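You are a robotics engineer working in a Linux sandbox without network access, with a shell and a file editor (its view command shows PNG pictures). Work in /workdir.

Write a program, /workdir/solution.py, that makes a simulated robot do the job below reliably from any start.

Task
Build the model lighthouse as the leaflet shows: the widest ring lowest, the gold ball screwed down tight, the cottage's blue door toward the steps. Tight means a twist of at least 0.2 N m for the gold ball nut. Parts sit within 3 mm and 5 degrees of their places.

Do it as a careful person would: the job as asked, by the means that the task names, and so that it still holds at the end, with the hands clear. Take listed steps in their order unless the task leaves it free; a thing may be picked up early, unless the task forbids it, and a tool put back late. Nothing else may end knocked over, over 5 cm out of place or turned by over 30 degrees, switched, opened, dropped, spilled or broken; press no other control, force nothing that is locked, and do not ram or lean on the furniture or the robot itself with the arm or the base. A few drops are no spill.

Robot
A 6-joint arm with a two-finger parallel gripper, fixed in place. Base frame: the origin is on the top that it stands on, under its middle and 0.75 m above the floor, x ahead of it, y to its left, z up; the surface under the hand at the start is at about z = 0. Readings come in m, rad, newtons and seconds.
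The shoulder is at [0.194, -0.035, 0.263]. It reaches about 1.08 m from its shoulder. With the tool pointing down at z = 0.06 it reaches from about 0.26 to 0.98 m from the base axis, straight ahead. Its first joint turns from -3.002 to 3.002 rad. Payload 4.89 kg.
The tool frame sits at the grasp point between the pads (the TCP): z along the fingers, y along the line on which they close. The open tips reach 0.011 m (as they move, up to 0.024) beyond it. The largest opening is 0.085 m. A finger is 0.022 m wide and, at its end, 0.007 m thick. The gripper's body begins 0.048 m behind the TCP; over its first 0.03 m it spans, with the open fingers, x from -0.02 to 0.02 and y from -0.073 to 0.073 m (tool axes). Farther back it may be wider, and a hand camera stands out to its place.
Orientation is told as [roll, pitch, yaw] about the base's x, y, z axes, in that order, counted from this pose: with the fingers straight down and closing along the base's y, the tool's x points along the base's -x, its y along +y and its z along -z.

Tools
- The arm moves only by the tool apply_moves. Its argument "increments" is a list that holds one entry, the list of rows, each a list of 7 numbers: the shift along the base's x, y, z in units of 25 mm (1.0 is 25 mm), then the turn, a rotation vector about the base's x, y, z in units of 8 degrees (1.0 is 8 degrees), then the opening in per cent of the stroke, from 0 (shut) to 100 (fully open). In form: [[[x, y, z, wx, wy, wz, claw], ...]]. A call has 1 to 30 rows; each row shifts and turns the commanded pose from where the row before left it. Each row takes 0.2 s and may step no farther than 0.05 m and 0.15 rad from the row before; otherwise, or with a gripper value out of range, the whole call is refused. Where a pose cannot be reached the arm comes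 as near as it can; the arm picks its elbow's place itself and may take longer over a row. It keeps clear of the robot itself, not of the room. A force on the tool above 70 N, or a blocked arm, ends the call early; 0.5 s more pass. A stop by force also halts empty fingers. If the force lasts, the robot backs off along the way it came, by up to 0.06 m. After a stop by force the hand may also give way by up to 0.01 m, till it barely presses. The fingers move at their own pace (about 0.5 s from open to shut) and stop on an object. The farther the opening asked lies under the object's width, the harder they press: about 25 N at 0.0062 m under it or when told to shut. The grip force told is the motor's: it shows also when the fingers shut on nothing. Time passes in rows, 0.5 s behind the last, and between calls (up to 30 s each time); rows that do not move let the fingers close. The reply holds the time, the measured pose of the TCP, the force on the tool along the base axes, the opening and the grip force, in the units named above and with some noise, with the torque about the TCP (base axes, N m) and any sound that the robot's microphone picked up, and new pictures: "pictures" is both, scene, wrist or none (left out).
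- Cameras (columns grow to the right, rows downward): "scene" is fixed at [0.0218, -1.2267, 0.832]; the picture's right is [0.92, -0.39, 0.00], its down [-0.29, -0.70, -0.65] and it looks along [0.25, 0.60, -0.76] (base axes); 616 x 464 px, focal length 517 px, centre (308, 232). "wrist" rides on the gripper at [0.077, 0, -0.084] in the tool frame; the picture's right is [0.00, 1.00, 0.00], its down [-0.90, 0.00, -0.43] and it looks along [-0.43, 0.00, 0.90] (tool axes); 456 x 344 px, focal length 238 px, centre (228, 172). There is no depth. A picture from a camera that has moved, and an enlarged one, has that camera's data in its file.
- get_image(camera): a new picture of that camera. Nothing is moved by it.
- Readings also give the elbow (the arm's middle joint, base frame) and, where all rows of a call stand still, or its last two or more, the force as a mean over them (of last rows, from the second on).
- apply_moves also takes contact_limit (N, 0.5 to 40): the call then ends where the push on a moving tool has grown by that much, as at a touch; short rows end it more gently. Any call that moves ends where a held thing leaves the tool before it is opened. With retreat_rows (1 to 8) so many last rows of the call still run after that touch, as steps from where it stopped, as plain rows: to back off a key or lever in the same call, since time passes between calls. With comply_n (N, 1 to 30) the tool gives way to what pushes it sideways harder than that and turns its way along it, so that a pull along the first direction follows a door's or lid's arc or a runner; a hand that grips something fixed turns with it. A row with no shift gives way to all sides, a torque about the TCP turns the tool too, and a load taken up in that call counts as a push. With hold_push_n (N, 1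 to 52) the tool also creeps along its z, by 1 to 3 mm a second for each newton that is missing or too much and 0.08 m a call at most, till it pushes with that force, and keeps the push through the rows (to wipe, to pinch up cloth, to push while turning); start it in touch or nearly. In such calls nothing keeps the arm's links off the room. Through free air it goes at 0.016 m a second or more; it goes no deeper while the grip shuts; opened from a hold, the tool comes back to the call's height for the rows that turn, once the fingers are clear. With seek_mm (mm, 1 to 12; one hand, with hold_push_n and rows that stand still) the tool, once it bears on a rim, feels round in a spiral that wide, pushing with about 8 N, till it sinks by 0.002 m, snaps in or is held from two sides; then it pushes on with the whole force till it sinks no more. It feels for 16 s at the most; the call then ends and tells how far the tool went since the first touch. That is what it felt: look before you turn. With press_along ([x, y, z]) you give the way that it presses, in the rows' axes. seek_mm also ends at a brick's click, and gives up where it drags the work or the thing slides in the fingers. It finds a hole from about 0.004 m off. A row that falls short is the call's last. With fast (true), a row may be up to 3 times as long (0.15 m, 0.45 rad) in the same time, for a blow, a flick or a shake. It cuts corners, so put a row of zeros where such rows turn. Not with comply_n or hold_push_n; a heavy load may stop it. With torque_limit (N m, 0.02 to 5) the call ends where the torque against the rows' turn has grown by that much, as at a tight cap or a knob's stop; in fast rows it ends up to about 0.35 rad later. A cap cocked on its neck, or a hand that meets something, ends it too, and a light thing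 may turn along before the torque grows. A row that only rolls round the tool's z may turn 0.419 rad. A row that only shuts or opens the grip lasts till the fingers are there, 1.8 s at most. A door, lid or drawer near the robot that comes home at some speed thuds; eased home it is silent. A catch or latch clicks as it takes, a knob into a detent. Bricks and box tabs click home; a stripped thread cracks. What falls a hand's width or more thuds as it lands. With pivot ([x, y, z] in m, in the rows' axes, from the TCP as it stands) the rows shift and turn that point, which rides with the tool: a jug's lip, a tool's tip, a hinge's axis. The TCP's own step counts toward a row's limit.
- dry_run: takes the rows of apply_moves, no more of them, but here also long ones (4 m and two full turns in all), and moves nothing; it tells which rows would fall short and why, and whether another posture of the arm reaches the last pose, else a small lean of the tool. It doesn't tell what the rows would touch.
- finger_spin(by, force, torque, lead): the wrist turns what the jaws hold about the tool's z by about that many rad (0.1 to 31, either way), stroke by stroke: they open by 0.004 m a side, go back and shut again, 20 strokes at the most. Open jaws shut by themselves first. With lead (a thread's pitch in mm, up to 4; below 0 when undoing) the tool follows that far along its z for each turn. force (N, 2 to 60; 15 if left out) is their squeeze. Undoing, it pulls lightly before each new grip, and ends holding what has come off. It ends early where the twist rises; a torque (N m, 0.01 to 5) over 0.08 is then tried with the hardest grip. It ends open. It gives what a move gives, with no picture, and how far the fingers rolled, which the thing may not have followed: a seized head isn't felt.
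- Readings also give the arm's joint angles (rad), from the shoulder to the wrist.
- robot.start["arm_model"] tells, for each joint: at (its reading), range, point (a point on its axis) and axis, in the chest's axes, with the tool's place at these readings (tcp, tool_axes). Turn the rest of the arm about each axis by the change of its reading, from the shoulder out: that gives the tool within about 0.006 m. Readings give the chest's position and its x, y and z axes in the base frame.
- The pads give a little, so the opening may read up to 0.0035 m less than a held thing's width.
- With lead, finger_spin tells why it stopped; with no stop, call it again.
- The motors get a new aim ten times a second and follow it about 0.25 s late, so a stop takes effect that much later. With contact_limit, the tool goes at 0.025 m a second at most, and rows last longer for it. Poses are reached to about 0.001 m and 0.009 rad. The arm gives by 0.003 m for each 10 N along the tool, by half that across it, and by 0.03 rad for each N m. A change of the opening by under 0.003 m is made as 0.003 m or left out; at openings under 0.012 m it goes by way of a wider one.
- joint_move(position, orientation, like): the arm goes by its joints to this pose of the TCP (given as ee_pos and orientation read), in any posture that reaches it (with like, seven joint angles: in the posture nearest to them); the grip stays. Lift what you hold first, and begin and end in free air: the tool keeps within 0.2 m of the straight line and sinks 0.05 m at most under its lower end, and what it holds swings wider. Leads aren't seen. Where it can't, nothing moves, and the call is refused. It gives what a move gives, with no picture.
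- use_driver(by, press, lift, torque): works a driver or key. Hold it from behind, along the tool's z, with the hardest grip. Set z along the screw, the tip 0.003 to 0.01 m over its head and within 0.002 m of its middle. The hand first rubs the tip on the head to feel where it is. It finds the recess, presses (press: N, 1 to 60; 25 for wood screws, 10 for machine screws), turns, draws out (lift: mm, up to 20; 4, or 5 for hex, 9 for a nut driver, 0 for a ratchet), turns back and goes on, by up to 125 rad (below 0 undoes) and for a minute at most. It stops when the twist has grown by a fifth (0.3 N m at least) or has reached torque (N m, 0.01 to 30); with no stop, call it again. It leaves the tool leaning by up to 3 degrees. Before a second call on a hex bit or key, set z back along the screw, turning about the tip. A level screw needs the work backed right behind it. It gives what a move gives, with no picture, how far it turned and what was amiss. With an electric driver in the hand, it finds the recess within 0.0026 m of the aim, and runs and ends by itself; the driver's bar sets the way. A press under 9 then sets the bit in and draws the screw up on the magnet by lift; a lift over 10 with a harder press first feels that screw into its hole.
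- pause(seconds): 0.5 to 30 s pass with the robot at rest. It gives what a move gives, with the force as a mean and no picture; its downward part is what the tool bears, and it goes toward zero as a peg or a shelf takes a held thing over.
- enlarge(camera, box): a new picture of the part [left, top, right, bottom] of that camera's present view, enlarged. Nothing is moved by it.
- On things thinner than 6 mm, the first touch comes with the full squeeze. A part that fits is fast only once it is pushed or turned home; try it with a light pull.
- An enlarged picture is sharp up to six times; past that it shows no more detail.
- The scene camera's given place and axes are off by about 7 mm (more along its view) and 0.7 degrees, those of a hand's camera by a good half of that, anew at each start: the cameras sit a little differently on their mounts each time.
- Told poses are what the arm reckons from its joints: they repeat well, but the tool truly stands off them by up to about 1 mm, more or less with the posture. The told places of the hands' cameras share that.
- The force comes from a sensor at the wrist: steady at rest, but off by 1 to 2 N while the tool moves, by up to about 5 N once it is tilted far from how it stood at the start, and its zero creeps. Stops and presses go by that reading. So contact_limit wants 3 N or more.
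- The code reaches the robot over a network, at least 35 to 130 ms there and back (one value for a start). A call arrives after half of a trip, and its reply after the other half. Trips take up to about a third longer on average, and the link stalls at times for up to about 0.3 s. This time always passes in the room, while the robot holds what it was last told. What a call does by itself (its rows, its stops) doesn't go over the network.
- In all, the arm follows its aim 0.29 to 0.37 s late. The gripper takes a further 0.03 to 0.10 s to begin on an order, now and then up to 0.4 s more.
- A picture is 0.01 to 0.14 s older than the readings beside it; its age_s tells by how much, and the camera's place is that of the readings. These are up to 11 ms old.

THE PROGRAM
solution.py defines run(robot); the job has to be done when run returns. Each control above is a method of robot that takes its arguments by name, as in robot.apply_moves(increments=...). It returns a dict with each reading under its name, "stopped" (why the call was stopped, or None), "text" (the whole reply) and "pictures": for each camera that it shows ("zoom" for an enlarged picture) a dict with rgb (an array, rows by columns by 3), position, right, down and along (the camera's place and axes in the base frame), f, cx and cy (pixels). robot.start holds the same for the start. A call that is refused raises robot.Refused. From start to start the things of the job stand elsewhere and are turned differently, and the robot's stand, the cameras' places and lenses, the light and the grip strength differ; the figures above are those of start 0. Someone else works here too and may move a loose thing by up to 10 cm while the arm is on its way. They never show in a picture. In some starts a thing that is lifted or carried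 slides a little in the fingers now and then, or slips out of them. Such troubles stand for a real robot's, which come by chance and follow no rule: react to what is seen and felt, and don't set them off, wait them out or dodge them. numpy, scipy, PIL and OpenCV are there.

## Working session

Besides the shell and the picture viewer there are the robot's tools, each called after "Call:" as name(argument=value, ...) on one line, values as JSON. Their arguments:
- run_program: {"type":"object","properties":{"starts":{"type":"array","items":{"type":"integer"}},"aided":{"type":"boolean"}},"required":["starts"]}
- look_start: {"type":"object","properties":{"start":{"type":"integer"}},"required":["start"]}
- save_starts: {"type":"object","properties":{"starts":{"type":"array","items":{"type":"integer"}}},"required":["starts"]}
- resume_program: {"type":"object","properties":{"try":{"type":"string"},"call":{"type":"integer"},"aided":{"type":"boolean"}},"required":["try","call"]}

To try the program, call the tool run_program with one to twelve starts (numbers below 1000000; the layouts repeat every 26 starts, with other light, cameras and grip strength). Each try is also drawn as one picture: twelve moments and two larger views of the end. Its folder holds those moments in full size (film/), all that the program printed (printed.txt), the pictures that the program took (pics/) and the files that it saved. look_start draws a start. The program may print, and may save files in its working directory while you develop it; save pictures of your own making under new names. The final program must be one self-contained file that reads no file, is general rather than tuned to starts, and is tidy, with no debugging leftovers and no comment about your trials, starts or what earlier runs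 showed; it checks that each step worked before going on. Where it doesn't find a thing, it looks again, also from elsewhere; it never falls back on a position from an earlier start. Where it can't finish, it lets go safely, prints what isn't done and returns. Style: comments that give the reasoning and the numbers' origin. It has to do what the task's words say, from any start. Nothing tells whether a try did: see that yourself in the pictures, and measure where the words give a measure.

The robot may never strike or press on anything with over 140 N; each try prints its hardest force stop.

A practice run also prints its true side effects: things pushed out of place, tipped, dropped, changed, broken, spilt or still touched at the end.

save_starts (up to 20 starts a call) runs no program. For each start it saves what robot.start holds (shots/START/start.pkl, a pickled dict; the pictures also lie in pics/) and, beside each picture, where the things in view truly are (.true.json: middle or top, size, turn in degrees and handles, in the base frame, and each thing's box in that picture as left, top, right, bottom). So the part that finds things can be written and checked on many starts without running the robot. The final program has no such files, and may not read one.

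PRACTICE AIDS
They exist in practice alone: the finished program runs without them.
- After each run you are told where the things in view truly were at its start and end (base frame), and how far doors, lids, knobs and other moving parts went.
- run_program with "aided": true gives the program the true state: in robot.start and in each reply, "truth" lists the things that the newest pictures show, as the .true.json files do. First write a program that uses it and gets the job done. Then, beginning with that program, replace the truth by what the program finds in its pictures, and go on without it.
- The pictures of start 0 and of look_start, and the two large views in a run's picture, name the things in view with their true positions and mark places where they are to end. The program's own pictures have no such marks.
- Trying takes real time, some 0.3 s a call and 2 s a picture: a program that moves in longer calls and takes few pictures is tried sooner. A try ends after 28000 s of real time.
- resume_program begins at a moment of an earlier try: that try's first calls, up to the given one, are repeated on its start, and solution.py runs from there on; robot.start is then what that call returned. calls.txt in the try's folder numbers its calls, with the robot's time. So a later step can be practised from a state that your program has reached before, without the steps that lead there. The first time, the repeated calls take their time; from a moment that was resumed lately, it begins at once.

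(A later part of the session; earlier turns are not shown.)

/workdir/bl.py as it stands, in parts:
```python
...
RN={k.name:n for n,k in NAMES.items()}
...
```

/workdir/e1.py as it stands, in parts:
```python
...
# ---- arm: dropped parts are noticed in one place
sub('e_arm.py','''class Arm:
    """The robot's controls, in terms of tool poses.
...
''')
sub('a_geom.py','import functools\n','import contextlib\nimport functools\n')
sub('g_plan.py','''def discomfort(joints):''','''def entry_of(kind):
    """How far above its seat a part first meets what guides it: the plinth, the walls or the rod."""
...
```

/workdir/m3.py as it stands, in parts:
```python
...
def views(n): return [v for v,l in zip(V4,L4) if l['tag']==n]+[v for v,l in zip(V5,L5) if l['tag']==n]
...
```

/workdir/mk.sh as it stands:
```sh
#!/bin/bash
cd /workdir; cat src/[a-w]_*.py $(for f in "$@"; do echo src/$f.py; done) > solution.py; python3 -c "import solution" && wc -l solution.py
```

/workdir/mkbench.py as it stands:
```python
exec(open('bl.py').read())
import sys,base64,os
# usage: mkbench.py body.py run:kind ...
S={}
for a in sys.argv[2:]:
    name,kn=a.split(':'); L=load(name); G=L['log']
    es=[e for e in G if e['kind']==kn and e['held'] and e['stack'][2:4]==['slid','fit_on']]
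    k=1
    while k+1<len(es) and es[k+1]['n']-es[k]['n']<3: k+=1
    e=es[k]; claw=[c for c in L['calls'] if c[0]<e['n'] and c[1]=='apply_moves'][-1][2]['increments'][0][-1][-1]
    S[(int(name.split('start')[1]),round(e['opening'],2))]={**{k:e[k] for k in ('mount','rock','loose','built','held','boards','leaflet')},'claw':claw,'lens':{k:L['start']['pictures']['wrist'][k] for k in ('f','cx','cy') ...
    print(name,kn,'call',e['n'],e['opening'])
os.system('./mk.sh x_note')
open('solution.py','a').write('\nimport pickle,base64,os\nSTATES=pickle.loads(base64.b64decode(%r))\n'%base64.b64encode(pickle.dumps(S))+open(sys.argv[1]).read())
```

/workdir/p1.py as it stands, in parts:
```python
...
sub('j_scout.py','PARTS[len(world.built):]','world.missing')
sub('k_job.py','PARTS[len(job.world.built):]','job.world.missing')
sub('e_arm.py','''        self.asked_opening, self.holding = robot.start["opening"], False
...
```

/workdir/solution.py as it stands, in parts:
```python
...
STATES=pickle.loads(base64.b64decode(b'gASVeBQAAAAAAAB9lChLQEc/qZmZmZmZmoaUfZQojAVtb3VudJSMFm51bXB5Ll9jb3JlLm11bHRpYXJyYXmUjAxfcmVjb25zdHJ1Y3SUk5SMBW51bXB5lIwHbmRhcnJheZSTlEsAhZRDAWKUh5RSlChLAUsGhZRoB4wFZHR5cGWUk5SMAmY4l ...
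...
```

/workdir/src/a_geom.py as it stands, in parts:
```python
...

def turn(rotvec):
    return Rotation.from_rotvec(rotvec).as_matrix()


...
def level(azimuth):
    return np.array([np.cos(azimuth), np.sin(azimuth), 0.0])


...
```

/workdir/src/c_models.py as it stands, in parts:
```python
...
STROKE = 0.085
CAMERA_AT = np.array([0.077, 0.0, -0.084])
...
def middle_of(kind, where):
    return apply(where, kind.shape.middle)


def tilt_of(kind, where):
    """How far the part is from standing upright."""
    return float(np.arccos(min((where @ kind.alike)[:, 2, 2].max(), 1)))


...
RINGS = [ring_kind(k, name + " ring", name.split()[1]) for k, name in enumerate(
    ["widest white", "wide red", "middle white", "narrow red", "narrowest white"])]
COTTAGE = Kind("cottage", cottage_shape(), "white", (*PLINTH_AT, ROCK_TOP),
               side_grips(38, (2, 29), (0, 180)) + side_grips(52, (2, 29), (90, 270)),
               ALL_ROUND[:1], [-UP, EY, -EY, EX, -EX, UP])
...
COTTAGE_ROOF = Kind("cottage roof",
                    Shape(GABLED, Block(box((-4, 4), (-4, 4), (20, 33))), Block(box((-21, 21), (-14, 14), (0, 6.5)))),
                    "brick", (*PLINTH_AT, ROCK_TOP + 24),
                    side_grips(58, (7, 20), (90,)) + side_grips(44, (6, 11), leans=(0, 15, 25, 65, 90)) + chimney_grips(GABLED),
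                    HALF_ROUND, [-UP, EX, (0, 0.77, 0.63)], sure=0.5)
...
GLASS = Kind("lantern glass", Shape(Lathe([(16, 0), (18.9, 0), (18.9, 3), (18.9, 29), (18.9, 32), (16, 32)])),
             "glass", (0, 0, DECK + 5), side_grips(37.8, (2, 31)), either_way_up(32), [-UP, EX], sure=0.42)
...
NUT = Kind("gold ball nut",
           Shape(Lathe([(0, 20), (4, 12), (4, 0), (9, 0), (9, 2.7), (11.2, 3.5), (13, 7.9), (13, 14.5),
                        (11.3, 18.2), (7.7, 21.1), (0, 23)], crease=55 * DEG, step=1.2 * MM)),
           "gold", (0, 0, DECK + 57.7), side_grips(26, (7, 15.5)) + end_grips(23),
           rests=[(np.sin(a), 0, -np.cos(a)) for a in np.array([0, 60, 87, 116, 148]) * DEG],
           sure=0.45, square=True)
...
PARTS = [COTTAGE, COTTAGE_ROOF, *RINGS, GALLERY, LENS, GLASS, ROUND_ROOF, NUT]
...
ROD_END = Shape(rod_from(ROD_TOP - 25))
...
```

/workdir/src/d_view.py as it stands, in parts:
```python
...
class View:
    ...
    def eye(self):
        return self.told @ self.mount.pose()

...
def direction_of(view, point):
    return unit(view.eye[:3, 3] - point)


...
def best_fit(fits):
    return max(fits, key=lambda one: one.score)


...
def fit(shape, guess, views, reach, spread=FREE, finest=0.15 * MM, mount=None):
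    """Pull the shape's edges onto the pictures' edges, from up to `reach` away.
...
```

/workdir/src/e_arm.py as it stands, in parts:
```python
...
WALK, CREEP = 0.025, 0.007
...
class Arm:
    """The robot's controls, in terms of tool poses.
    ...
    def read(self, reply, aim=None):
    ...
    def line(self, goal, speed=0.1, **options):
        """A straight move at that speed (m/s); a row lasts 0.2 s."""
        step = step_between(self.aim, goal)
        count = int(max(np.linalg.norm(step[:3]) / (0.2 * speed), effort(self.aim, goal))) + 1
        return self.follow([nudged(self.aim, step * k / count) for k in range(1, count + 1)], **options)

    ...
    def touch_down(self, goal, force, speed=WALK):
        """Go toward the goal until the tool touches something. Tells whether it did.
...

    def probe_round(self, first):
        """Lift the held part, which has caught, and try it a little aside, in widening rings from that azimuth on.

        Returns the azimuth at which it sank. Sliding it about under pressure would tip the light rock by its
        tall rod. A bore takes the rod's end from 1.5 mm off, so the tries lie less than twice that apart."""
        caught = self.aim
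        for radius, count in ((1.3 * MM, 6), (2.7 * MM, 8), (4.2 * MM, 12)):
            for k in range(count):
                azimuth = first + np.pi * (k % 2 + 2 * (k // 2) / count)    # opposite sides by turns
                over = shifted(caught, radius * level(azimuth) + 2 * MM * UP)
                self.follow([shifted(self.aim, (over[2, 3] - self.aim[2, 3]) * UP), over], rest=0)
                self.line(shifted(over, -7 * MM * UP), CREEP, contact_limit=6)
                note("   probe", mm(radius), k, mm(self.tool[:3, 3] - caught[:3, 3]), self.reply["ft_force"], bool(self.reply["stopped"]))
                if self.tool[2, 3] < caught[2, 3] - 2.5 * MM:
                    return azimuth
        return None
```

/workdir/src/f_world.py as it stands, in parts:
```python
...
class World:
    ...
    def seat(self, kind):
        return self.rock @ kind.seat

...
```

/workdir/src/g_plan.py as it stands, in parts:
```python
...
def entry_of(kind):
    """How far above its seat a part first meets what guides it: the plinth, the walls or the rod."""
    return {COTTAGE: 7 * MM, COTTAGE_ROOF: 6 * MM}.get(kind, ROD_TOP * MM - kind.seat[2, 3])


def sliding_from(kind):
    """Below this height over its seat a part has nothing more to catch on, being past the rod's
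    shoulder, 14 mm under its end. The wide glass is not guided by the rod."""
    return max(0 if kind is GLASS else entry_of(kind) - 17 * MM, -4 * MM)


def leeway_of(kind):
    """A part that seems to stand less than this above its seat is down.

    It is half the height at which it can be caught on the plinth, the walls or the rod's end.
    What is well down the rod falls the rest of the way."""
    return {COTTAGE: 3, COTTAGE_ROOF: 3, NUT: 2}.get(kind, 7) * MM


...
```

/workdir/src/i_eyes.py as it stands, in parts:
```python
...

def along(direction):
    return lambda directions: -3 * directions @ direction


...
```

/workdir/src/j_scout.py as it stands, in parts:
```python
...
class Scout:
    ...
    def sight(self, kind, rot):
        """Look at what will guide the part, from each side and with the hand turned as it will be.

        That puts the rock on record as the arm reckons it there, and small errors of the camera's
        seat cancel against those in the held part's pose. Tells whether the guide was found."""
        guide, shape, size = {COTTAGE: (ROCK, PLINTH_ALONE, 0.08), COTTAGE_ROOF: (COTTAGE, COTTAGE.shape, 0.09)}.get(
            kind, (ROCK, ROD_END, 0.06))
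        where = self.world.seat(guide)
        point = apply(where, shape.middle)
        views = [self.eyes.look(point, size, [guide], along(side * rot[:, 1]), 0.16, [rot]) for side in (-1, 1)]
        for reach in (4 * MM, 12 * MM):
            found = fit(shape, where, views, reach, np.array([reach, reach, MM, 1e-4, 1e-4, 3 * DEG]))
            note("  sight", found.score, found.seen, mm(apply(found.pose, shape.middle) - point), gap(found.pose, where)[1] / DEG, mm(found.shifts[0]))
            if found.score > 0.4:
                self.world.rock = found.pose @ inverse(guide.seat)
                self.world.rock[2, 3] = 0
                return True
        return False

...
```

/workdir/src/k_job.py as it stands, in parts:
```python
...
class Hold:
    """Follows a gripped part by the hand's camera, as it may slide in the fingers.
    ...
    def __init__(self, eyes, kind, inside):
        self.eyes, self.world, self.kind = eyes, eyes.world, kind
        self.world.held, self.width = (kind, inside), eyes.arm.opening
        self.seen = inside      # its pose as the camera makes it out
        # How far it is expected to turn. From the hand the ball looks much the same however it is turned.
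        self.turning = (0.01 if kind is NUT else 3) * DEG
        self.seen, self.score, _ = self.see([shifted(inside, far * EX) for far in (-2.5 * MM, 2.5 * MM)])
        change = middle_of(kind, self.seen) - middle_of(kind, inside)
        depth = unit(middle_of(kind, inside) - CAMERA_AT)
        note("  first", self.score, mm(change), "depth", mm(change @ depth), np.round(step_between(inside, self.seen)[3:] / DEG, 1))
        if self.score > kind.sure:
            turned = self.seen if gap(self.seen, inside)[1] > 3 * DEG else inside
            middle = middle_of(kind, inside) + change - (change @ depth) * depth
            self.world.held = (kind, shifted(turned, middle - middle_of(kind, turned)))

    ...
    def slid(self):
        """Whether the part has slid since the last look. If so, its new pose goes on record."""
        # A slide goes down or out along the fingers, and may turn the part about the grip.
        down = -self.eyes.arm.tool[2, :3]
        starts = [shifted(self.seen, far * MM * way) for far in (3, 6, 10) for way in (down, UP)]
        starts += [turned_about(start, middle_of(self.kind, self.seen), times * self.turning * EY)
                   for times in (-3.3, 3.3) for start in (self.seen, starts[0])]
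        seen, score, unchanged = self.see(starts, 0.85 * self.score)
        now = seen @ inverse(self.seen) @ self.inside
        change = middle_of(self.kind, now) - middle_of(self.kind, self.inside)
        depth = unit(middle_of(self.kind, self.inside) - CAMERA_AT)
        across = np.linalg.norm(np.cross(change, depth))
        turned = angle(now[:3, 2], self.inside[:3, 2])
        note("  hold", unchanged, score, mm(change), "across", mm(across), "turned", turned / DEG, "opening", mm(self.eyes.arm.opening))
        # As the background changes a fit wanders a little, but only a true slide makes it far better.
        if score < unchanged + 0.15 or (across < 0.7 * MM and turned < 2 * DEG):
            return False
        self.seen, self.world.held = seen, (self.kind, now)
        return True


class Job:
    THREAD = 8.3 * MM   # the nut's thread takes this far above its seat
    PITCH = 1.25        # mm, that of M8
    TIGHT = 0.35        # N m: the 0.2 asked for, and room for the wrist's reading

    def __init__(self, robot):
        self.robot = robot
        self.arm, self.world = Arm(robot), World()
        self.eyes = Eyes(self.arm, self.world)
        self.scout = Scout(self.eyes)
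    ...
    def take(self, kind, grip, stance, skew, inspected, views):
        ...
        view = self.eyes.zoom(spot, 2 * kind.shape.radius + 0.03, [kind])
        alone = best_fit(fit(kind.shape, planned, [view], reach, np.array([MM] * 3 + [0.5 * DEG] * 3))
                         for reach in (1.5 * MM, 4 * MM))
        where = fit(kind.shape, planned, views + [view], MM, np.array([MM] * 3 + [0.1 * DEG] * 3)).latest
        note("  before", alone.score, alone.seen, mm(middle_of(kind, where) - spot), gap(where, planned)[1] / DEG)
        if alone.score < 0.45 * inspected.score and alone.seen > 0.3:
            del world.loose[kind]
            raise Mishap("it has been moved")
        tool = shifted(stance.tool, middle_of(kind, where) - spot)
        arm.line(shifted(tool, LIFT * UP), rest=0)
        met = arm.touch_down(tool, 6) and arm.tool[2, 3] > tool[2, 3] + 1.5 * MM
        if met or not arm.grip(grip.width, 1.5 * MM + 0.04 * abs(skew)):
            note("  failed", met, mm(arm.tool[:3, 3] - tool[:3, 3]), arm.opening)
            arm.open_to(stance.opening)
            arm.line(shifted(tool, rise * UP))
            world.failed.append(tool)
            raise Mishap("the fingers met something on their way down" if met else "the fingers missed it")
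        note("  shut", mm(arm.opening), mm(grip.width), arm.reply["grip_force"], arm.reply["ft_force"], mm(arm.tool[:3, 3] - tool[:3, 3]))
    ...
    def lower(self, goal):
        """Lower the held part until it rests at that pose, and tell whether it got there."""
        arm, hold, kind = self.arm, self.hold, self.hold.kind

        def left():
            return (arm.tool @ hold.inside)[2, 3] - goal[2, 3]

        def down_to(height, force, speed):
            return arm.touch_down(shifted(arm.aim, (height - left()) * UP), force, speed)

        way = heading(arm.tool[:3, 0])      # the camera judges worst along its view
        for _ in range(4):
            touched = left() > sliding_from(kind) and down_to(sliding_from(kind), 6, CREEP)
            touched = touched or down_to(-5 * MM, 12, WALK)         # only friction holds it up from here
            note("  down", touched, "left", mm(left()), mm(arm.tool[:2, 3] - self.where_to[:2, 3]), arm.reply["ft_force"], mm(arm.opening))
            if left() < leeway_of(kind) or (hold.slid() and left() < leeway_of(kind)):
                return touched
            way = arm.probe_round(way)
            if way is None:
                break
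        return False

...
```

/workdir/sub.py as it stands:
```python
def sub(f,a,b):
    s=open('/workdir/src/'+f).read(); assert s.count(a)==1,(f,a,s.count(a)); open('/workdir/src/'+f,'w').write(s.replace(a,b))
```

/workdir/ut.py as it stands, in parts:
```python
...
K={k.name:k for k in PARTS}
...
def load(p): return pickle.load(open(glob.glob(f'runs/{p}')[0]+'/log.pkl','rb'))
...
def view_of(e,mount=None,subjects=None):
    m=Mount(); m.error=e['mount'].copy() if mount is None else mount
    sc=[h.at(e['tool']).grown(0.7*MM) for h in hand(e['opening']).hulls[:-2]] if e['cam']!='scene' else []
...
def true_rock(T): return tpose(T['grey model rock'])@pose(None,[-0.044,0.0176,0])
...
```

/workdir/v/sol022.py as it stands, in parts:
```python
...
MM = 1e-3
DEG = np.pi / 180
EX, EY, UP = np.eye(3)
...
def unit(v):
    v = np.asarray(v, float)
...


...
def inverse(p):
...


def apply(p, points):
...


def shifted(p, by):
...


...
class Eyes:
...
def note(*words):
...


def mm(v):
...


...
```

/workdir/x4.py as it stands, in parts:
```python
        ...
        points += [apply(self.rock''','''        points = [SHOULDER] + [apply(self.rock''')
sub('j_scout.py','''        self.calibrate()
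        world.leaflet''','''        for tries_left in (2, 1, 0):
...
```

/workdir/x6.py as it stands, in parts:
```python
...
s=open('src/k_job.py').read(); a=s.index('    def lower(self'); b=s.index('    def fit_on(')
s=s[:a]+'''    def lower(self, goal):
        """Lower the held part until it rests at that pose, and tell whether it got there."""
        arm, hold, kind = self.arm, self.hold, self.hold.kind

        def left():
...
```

```bash
cd /workdir && cat > x10.py <<'E'
exec(open('bl.py').read())
import collections,sys
rows=[]
for f in sorted(glob.glob('runs/02[0-2]*/log.pkl')+glob.glob('runs/019*/log.pkl'))[int(sys.argv[1])::2]:
    name=f.split('/')[1]; L=load(name); G=L['log']
    for i,e in enumerate(G):
        if e['stack'][1]=='take' and i+2<len(G) and G[i+1]['stack'][2]=='__init__':
            kind=K[e['kind']]
            if kind in (COTTAGE,COTTAGE_ROOF): continue
            def tr(e,n=RN[kind.name]):
                t=[t for t in e['truth'] or [] if t['name']==n]
                return t[0] if t else None
            j=i+2
            while j+1<len(G) and G[j+1]['held'] and 'lower' not in G[j+1]['stack'] and 'set_down' not in G[j+1]['stack']: j+=1
            last=G[j]; h=G[i+1]
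            if 'fit_on' not in last['stack'] or last['stack'][2]!='slid' or not tr(last) or not tr(h): continue
            rk=[tr(g,'grey model rock') for g in G[i:j+1] if tr(g,'grey model rock')]
            if not rk or tilt_of(kind,e['loose'][kind.name])>2*DEG: continue
            n=3 if kind is NUT else 2
            try: views=[view_of(g,subjects=[kind]) for g in G[i-n:i+1]]; hv=view_of(h,subjects=[kind])
            except Exception: continue
            planned=e['loose'][kind.name]
            F=fit(kind.shape, planned, views, MM, np.array([MM] * 3 + [0.1 * DEG] * 3))
            ins=h['held'][1]
            S=best_fit(fit(kind.shape,h['tool']@shifted(ins,d*EX),[hv],2*MM,np.array([3*MM]*3+[(0.01 if kind is NUT else 3)*DEG]*3)) for d in (0,-2.5*MM,2.5*MM))
            rows.append(dict(name=name,kind=kind.name,planned=middle_of(kind,planned),pose=middle_of(kind,F.pose),shift=F.shifts[-1],eye=views[-1].eye[:3,3],T=h['tool'],seen=middle_of(kind,S.pose),t0=np.array(tr(h)['centre']),
               T1=last['tool'],rec1=middle_of(kind,last['held'][1]),rec0=middle_of(kind,G[i+2]['held'][1]),t1=np.array(tr(last)['centre']),rod=last['rock'][:3,3],trod=true_rock({'grey model rock':rk[-1]})[:3,3],
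               tower=[tr(g,RN[RINGS[0].name])['centre'] for g in G[i:j+1] if tr(g,RN[RINGS[0].name])] if kind is not RINGS[0] else [],mount=h['mount']))
pickle.dump(rows,open('v/aim2_%s.pkl'%sys.argv[1],'wb')); print(len(rows))
E
(OMP_NUM_THREADS=1 timeout 570 python3 -u x10.py 0 & OMP_NUM_THREADS=1 timeout 570 python3 -u x10.py 1; wait)
cat > x11.py <<'E'
exec(open('bl.py').read())
import collections
rows=pickle.load(open('v/aim2_0.pkl','rb'))+pickle.load(open('v/aim2_1.pkl','rb'))
D=collections.defaultdict(list)
for r in rows:
    T,T1=r['T'],r['T1']; y=unit(T1[:3,1]*[1,1,0]); dep=np.cross(y,UP); lean=round(np.arcsin(T1[:3,2]@dep)/DEG/12.5)*12.5
    trod=np.array(r['tower'][-1]) if r['tower'] else r['trod']
    rod=(r['rod']-trod)@dep
    los=unit(r['pose']-r['eye']); s=r['shift']; out=[rod,s@los]
    flat=r['pose']+s; k=K[r['kind']]; z=k.shape.middle[2]+(0.008 if flat[2]-k.shape.middle[2]>0.0045 else 0)
    for w in (r['pose']+s, r['pose']+s-(s@los)*los, r['pose'], r['planned'], flat+los*(z-flat[2])/los[2], r['seen']):
        a,b=apply(inverse(T),w),apply(inverse(T),r['seen']); a[1]=0; u=unit(a-CAMERA_AT); rec=b-((b-a)@u)*u
        rec=rec+r['rec1']-r['rec0']
        out.append(rod-(apply(T1,rec)-r['t1'])@dep)
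    D[('ring' if 'ring' in r['kind'] else r['kind'][:9],lean)].append(np.array(out)/MM)
print('rod, los shift | miss: now, no-los, pose, planned, floor, seen')
for k in sorted(D):
    a=np.clip(np.array(D[k]),-4,4)
    if len(a)>4: print('%-10s %4d %3d'%(*k,len(a)),' | '.join('%5.2f %4.2f'%p for p in zip(a.mean(0),a.std(0))))
E
python3 x11.py
```

```text
165
172
rod, los shift | miss: now, no-los, pose, planned, floor, seen
gallery     -50   6 -0.97 0.67 |  0.06 0.46 | -1.32 0.68 | -1.33 0.72 | -1.32 0.72 | -1.30 0.73 | -1.12 0.71 | -1.37 0.75
gallery     -37  11 -0.77 0.68 | -0.51 0.22 | -1.18 0.86 | -1.16 0.86 | -1.15 0.86 | -1.14 0.86 | -1.11 0.86 | -1.18 0.87
gallery       0   7 -0.60 0.35 | -0.11 0.16 | -0.51 0.38 | -0.57 0.35 | -0.53 0.35 | -0.60 0.35 | -1.41 0.46 | -0.46 0.47
gallery      12   8 -0.75 0.75 | -0.08 0.45 | -0.59 0.43 | -0.65 0.26 | -0.60 0.26 | -0.64 0.31 | -1.48 0.28 | -0.69 0.43
gold ball   -12   8 -0.81 0.71 | -0.33 0.57 | -1.16 0.85 | -1.30 0.97 | -1.26 0.96 | -1.28 0.98 | -1.42 0.81 | -0.30 0.72
gold ball     0  26 -0.81 0.51 | -0.41 0.49 | -0.44 0.70 | -0.68 0.64 | -0.65 0.63 | -0.76 0.59 | -1.09 0.55 |  0.83 0.67
lantern g     0  16 -0.86 0.38 | -1.23 0.39 |  1.15 0.64 |  0.44 0.55 |  0.45 0.54 | -0.07 0.48 | -0.83 0.59 |  1.07 0.51
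lantern g    12  17 -1.18 0.71 | -1.26 0.47 |  1.34 0.63 |  0.38 0.80 |  0.36 0.81 | -0.14 0.97 | -1.28 0.73 |  0.66 0.64
lens          0  34 -0.70 0.55 | -0.53 0.24 |  0.48 0.68 |  0.18 0.67 |  0.17 0.68 | -0.10 0.69 | -0.94 0.72 |  0.40 0.64
ring        -50  29 -0.54 0.92 | -0.12 0.33 | -0.68 1.09 | -0.66 1.09 | -0.65 1.08 | -0.62 1.08 | -0.59 1.10 | -0.62 1.11
ring        -25  72 -0.79 0.56 | -0.10 0.37 | -0.94 0.61 | -0.96 0.61 | -0.95 0.61 | -0.97 0.60 | -1.08 0.61 | -1.00 0.63
ring         37  53 -0.09 0.92 | -0.39 0.21 |  1.41 0.88 |  1.06 0.88 |  0.94 0.89 |  0.70 0.91 |  0.24 1.05 |  1.41 0.89
round roo     0  35 -0.63 0.65 | -0.37 0.22 | -0.25 0.57 | -0.48 0.57 | -0.46 0.58 | -0.58 0.60 | -0.92 0.67 |  0.11 0.62
```

```bash
cd /workdir && cat > x6.py <<'E'
from sub import sub
sub('a_geom.py','''def turn(rotvec):''','''def across(v, direction):
    """What is left of a vector without its part along that direction."""
    return v - (v @ unit(direction)) * unit(direction)


def turn(rotvec):''')
sub('k_job.py','''        depth = unit(middle_of(kind, inside) - CAMERA_AT)
        note("  first", self.score, mm(change), "depth", mm(change @ depth), np''','''        note("  first", self.score, mm(change), np''')
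sub('k_job.py','''+ change - (change @ depth) * depth
''','''+ across(change, middle_of(kind, inside) - CAMERA_AT)
''')
sub('k_job.py','''        depth = unit(middle_of(self.kind, self.inside) - CAMERA_AT)
        across = np.linalg.norm(np.cross(change, depth))
''','''        moved = np.linalg.norm(across(change, middle_of(self.kind, self.inside) - CAMERA_AT))
''')
sub('k_job.py','''"across", mm(across)''','''"across", mm(moved)''')
sub('k_job.py','''(across < 0.7 * MM''','''(moved < 0.7 * MM''')
sub('k_job.py','''        tool = shifted(stance.tool, middle_of(kind, where) - spot)
''','''        change = across(middle_of(kind, where) - spot, direction_of(view, spot))
        where, tool = shifted(planned, change), shifted(stance.tool, change)
''')
sub('j_scout.py','''        for reach in (4 * MM, 12 * MM):
''','''        # Aimed by the camera alone, a part comes down 0.6 mm short of the rod if the hand looks from above,
        # and 0.8 mm beyond it if the hand leans by 35 degrees.
        ahead = unit(np.cross(rot[:, 1], UP))
        allowance = (shape is ROD_END) * np.interp(np.arcsin(rot[:, 2] @ ahead) / DEG, [15, 35], [0.6, -0.8]) * MM
        for reach in (4 * MM, 12 * MM):
''')
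sub('j_scout.py','''self.world.rock = found.pose @ inverse(guide.seat)''','''self.world.rock = shifted(found.pose @ inverse(guide.seat), allowance * ahead)''')
sub('k_job.py','''            touched = left() > sliding_from(kind) and down_to(sliding_from(kind), 6, CREEP)
            touched = touched or down_to(-5 * MM, 12, WALK)         # only friction holds it up from here
''','''            # It creeps where it may catch, and onto its seat. In between only friction can hold it up.
            touched = (down_to(sliding_from(kind), 6, CREEP) or down_to(8 * MM, 12, WALK) or down_to(-6 * MM, 6, CREEP))
''')
sub('k_job.py','''            return arm.touch_down(shifted(arm.aim, (height - left()) * UP), force, speed)
''','''            return left() > height and arm.touch_down(shifted(arm.aim, (height - left()) * UP), force, speed)
''')
sub('k_job.py','''            way = arm.probe_round(way)
''','''            # A bore takes the rod's end from 1.5 mm off, and the shoulder below it from half as far.
            way = arm.probe_round(way, (1.35 if left() > entry_of(kind) - 9 * MM else 0.7) * MM)
''')
sub('g_plan.py','''    return max(0 if kind is GLASS else entry_of(kind) - 17 * MM, -4 * MM)''','''    return 0 if kind is GLASS else max(entry_of(kind) - 20 * MM, -6 * MM)''')
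sub('g_plan.py','''    shoulder, 14 mm under its end. The wide''','''    shoulder, 14 mm under its end, by more than the arm gives. The wide''')
sub('g_plan.py','''    return {COTTAGE: 3, COTTAGE_ROOF: 3, NUT: 2}.get(kind, 7) * MM''','''    return (3 if kind in (COTTAGE, COTTAGE_ROOF, NUT) else 7) * MM''')
sub('k_job.py','THREAD = 8.3 * MM','THREAD = 8.7 * MM')
sub('e_arm.py','''def probe_round(self, first):''','''def probe_round(self, first, step):''')
sub('e_arm.py',''' would tip the light rock by its
        tall rod. A bore takes the rod's end from 1.5 mm off, so the tries lie less than twice that apart."""''',''' would tip the light rock by its rod."""''')
sub('e_arm.py','''((1.3 * MM, 6), (2.7 * MM, 8), (4.2 * MM, 12))''','''((step, 6), (2 * step, 8), (3 * step, 12))''')
E
python3 x6.py; grep -n "across" src/[b-j]_*.py | head; cat > bench2.py <<'E'
def run(robot):
    K={k.name:k for k in PARTS}; st=int(os.getcwd().split('start')[-1])
    s=STATES[min((k for k in STATES if k[0]==st),key=lambda k:abs(k[1]-robot.start['opening']))]
    robot.start.setdefault('pictures',{})['wrist']=s['lens']
    J=Job.__new__(Job); J.robot=robot; J.arm=arm=Arm(robot); J.world=W=World(); J.eyes=Eyes(arm,W); J.eyes.mount.error=s['mount']
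    W.rock=s['rock']; W.boards=s['boards']; W.leaflet=s['leaflet']; W.built=[K[n] for n in s['built']]; kind=K[s['held'][0]]
    arm.asked_opening=s['claw']*STROKE/100; arm.holding=True; J.hold=Hold(J.eyes,kind,s['held'][1])
    def truth():
        r=robot.get_image(camera='scene'); note('TRUTH',[(t['name'][:12],t['centre'],t['yaw'],t['tilt']) for t in r['truth'] if 'rock' in t['name'] or t['name']=='cottage roof' or t['centre'][2]>0.205 and 'leaf' not in t['name']])
    rng=np.random.default_rng(2); home=arm.aim.copy(); truth(); goal=shifted(W.seat(kind),J.THREAD*(kind is NUT)*UP)
    for k,miss in enumerate([2.5,0,1,1.6,2,3,1.3] if kind is NUT else [0,0,0.7,1,1.3,1.6,2,2.5,3,3.5,0.7,1,1.3,1.6,2,2.5,3,4,1,1.2,1.4,1,1.2,1.4]):
        off=miss*MM*level(rng.uniform(0,6.28)); J.where_to=home; t=arm.reply['time']
        note('== miss',miss,mm(off[:2])); arm.line(shifted(home,off))
        ok=J.lower(goal); note('RESULT',ok,'t',arm.reply['time']-t,'thud',arm.heard_thud); truth()
        if ok: home[:2,3]=arm.aim[:2,3]
        arm.line(shifted(arm.aim,(home[2,3]-arm.aim[2,3])*UP),0.04); truth(); J.hold.slid()
E
OMP_NUM_THREADS=1 python3 mkbench.py bench2.py "022_start64:wide red ring" "022_start70:widest white ring" "022_start176:gold ball nut"
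```

```text
src/c_models.py:79:    """Grips across a part, whose sides can be held between the two heights of `band` (mm).
src/c_models.py:89:        for across, height in itertools.product((0, -5 * MM, 5 * MM), np.arange(low - 6 * MM, high + 4 * MM, 2 * MM)):
src/c_models.py:90:            tool = pose(rot, height * UP - rot @ [across, 0, tip - 9 * MM * np.sin(lean) ** 2])
src/c_models.py:94:                flaw = 3 * max(1 - covered / wanted, 0) + 60 * abs(across) + aslant * abs(lean)
src/c_models.py:228:    """The rod above that height: M8, with a chamfered end 6 mm across."""
src/d_view.py:118:        across = np.linalg.norm(mean[:, 2:] - mean[:, :-2], axis=2) / 2
src/d_view.py:119:        # A true edge changes across its line, not along it: this drops edges that merely cross.
src/d_view.py:121:        before, here, after = across[:, :-2], across[:, 1:-1], across[:, 2:]
src/h_search.py:23:            across = np.sqrt(np.abs(c * c * xx + 2 * c * s * xy + s * s * yy))
src/h_search.py:25:            strength = np.clip((across - 1.7 * along - 1.5) / 8, 0, 1).astype(np.float32)
2370 solution.py
022_start64 wide red ring call 185 0.0516
022_start70 widest white ring call 135 0.0556
022_start176 gold ball nut call 463 0.0254
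```

```bash
cd /workdir && sed -i 's/def across(v/def square_to(v/' src/a_geom.py && sed -i 's/\bacross(/square_to(/g' src/k_job.py && sed -i 's/^def along(direction)/def from_direction(direction)/' src/i_eyes.py && sed -i 's/\balong(side/from_direction(side/' src/j_scout.py && cat > src/y_hook.py <<'E'

import os
_START=int(os.getcwd().split('start')[-1]) if 'start' in os.getcwd() else -1
if _START in (184,186,190,193):
    _sight=Scout.sight; _rng=np.random.default_rng(_START)
    def sight2(self,kind,rot):
        ok=_sight(self,kind,rot)
        if kind not in RINGS:
            off=(3 if kind in (COTTAGE,COTTAGE_ROOF,GLASS) else 2.2)*MM*level(_rng.uniform(0,6.28)); note('HOOK miss',mm(off[:2])); self.world.rock=shifted(self.world.rock,off)
        return ok
    Scout.sight=sight2
E
./mk.sh x_note y_dev y_hook && python3 -m pyflakes solution.py 2>/dev/null | head
```

```text
2431 solution.py
```

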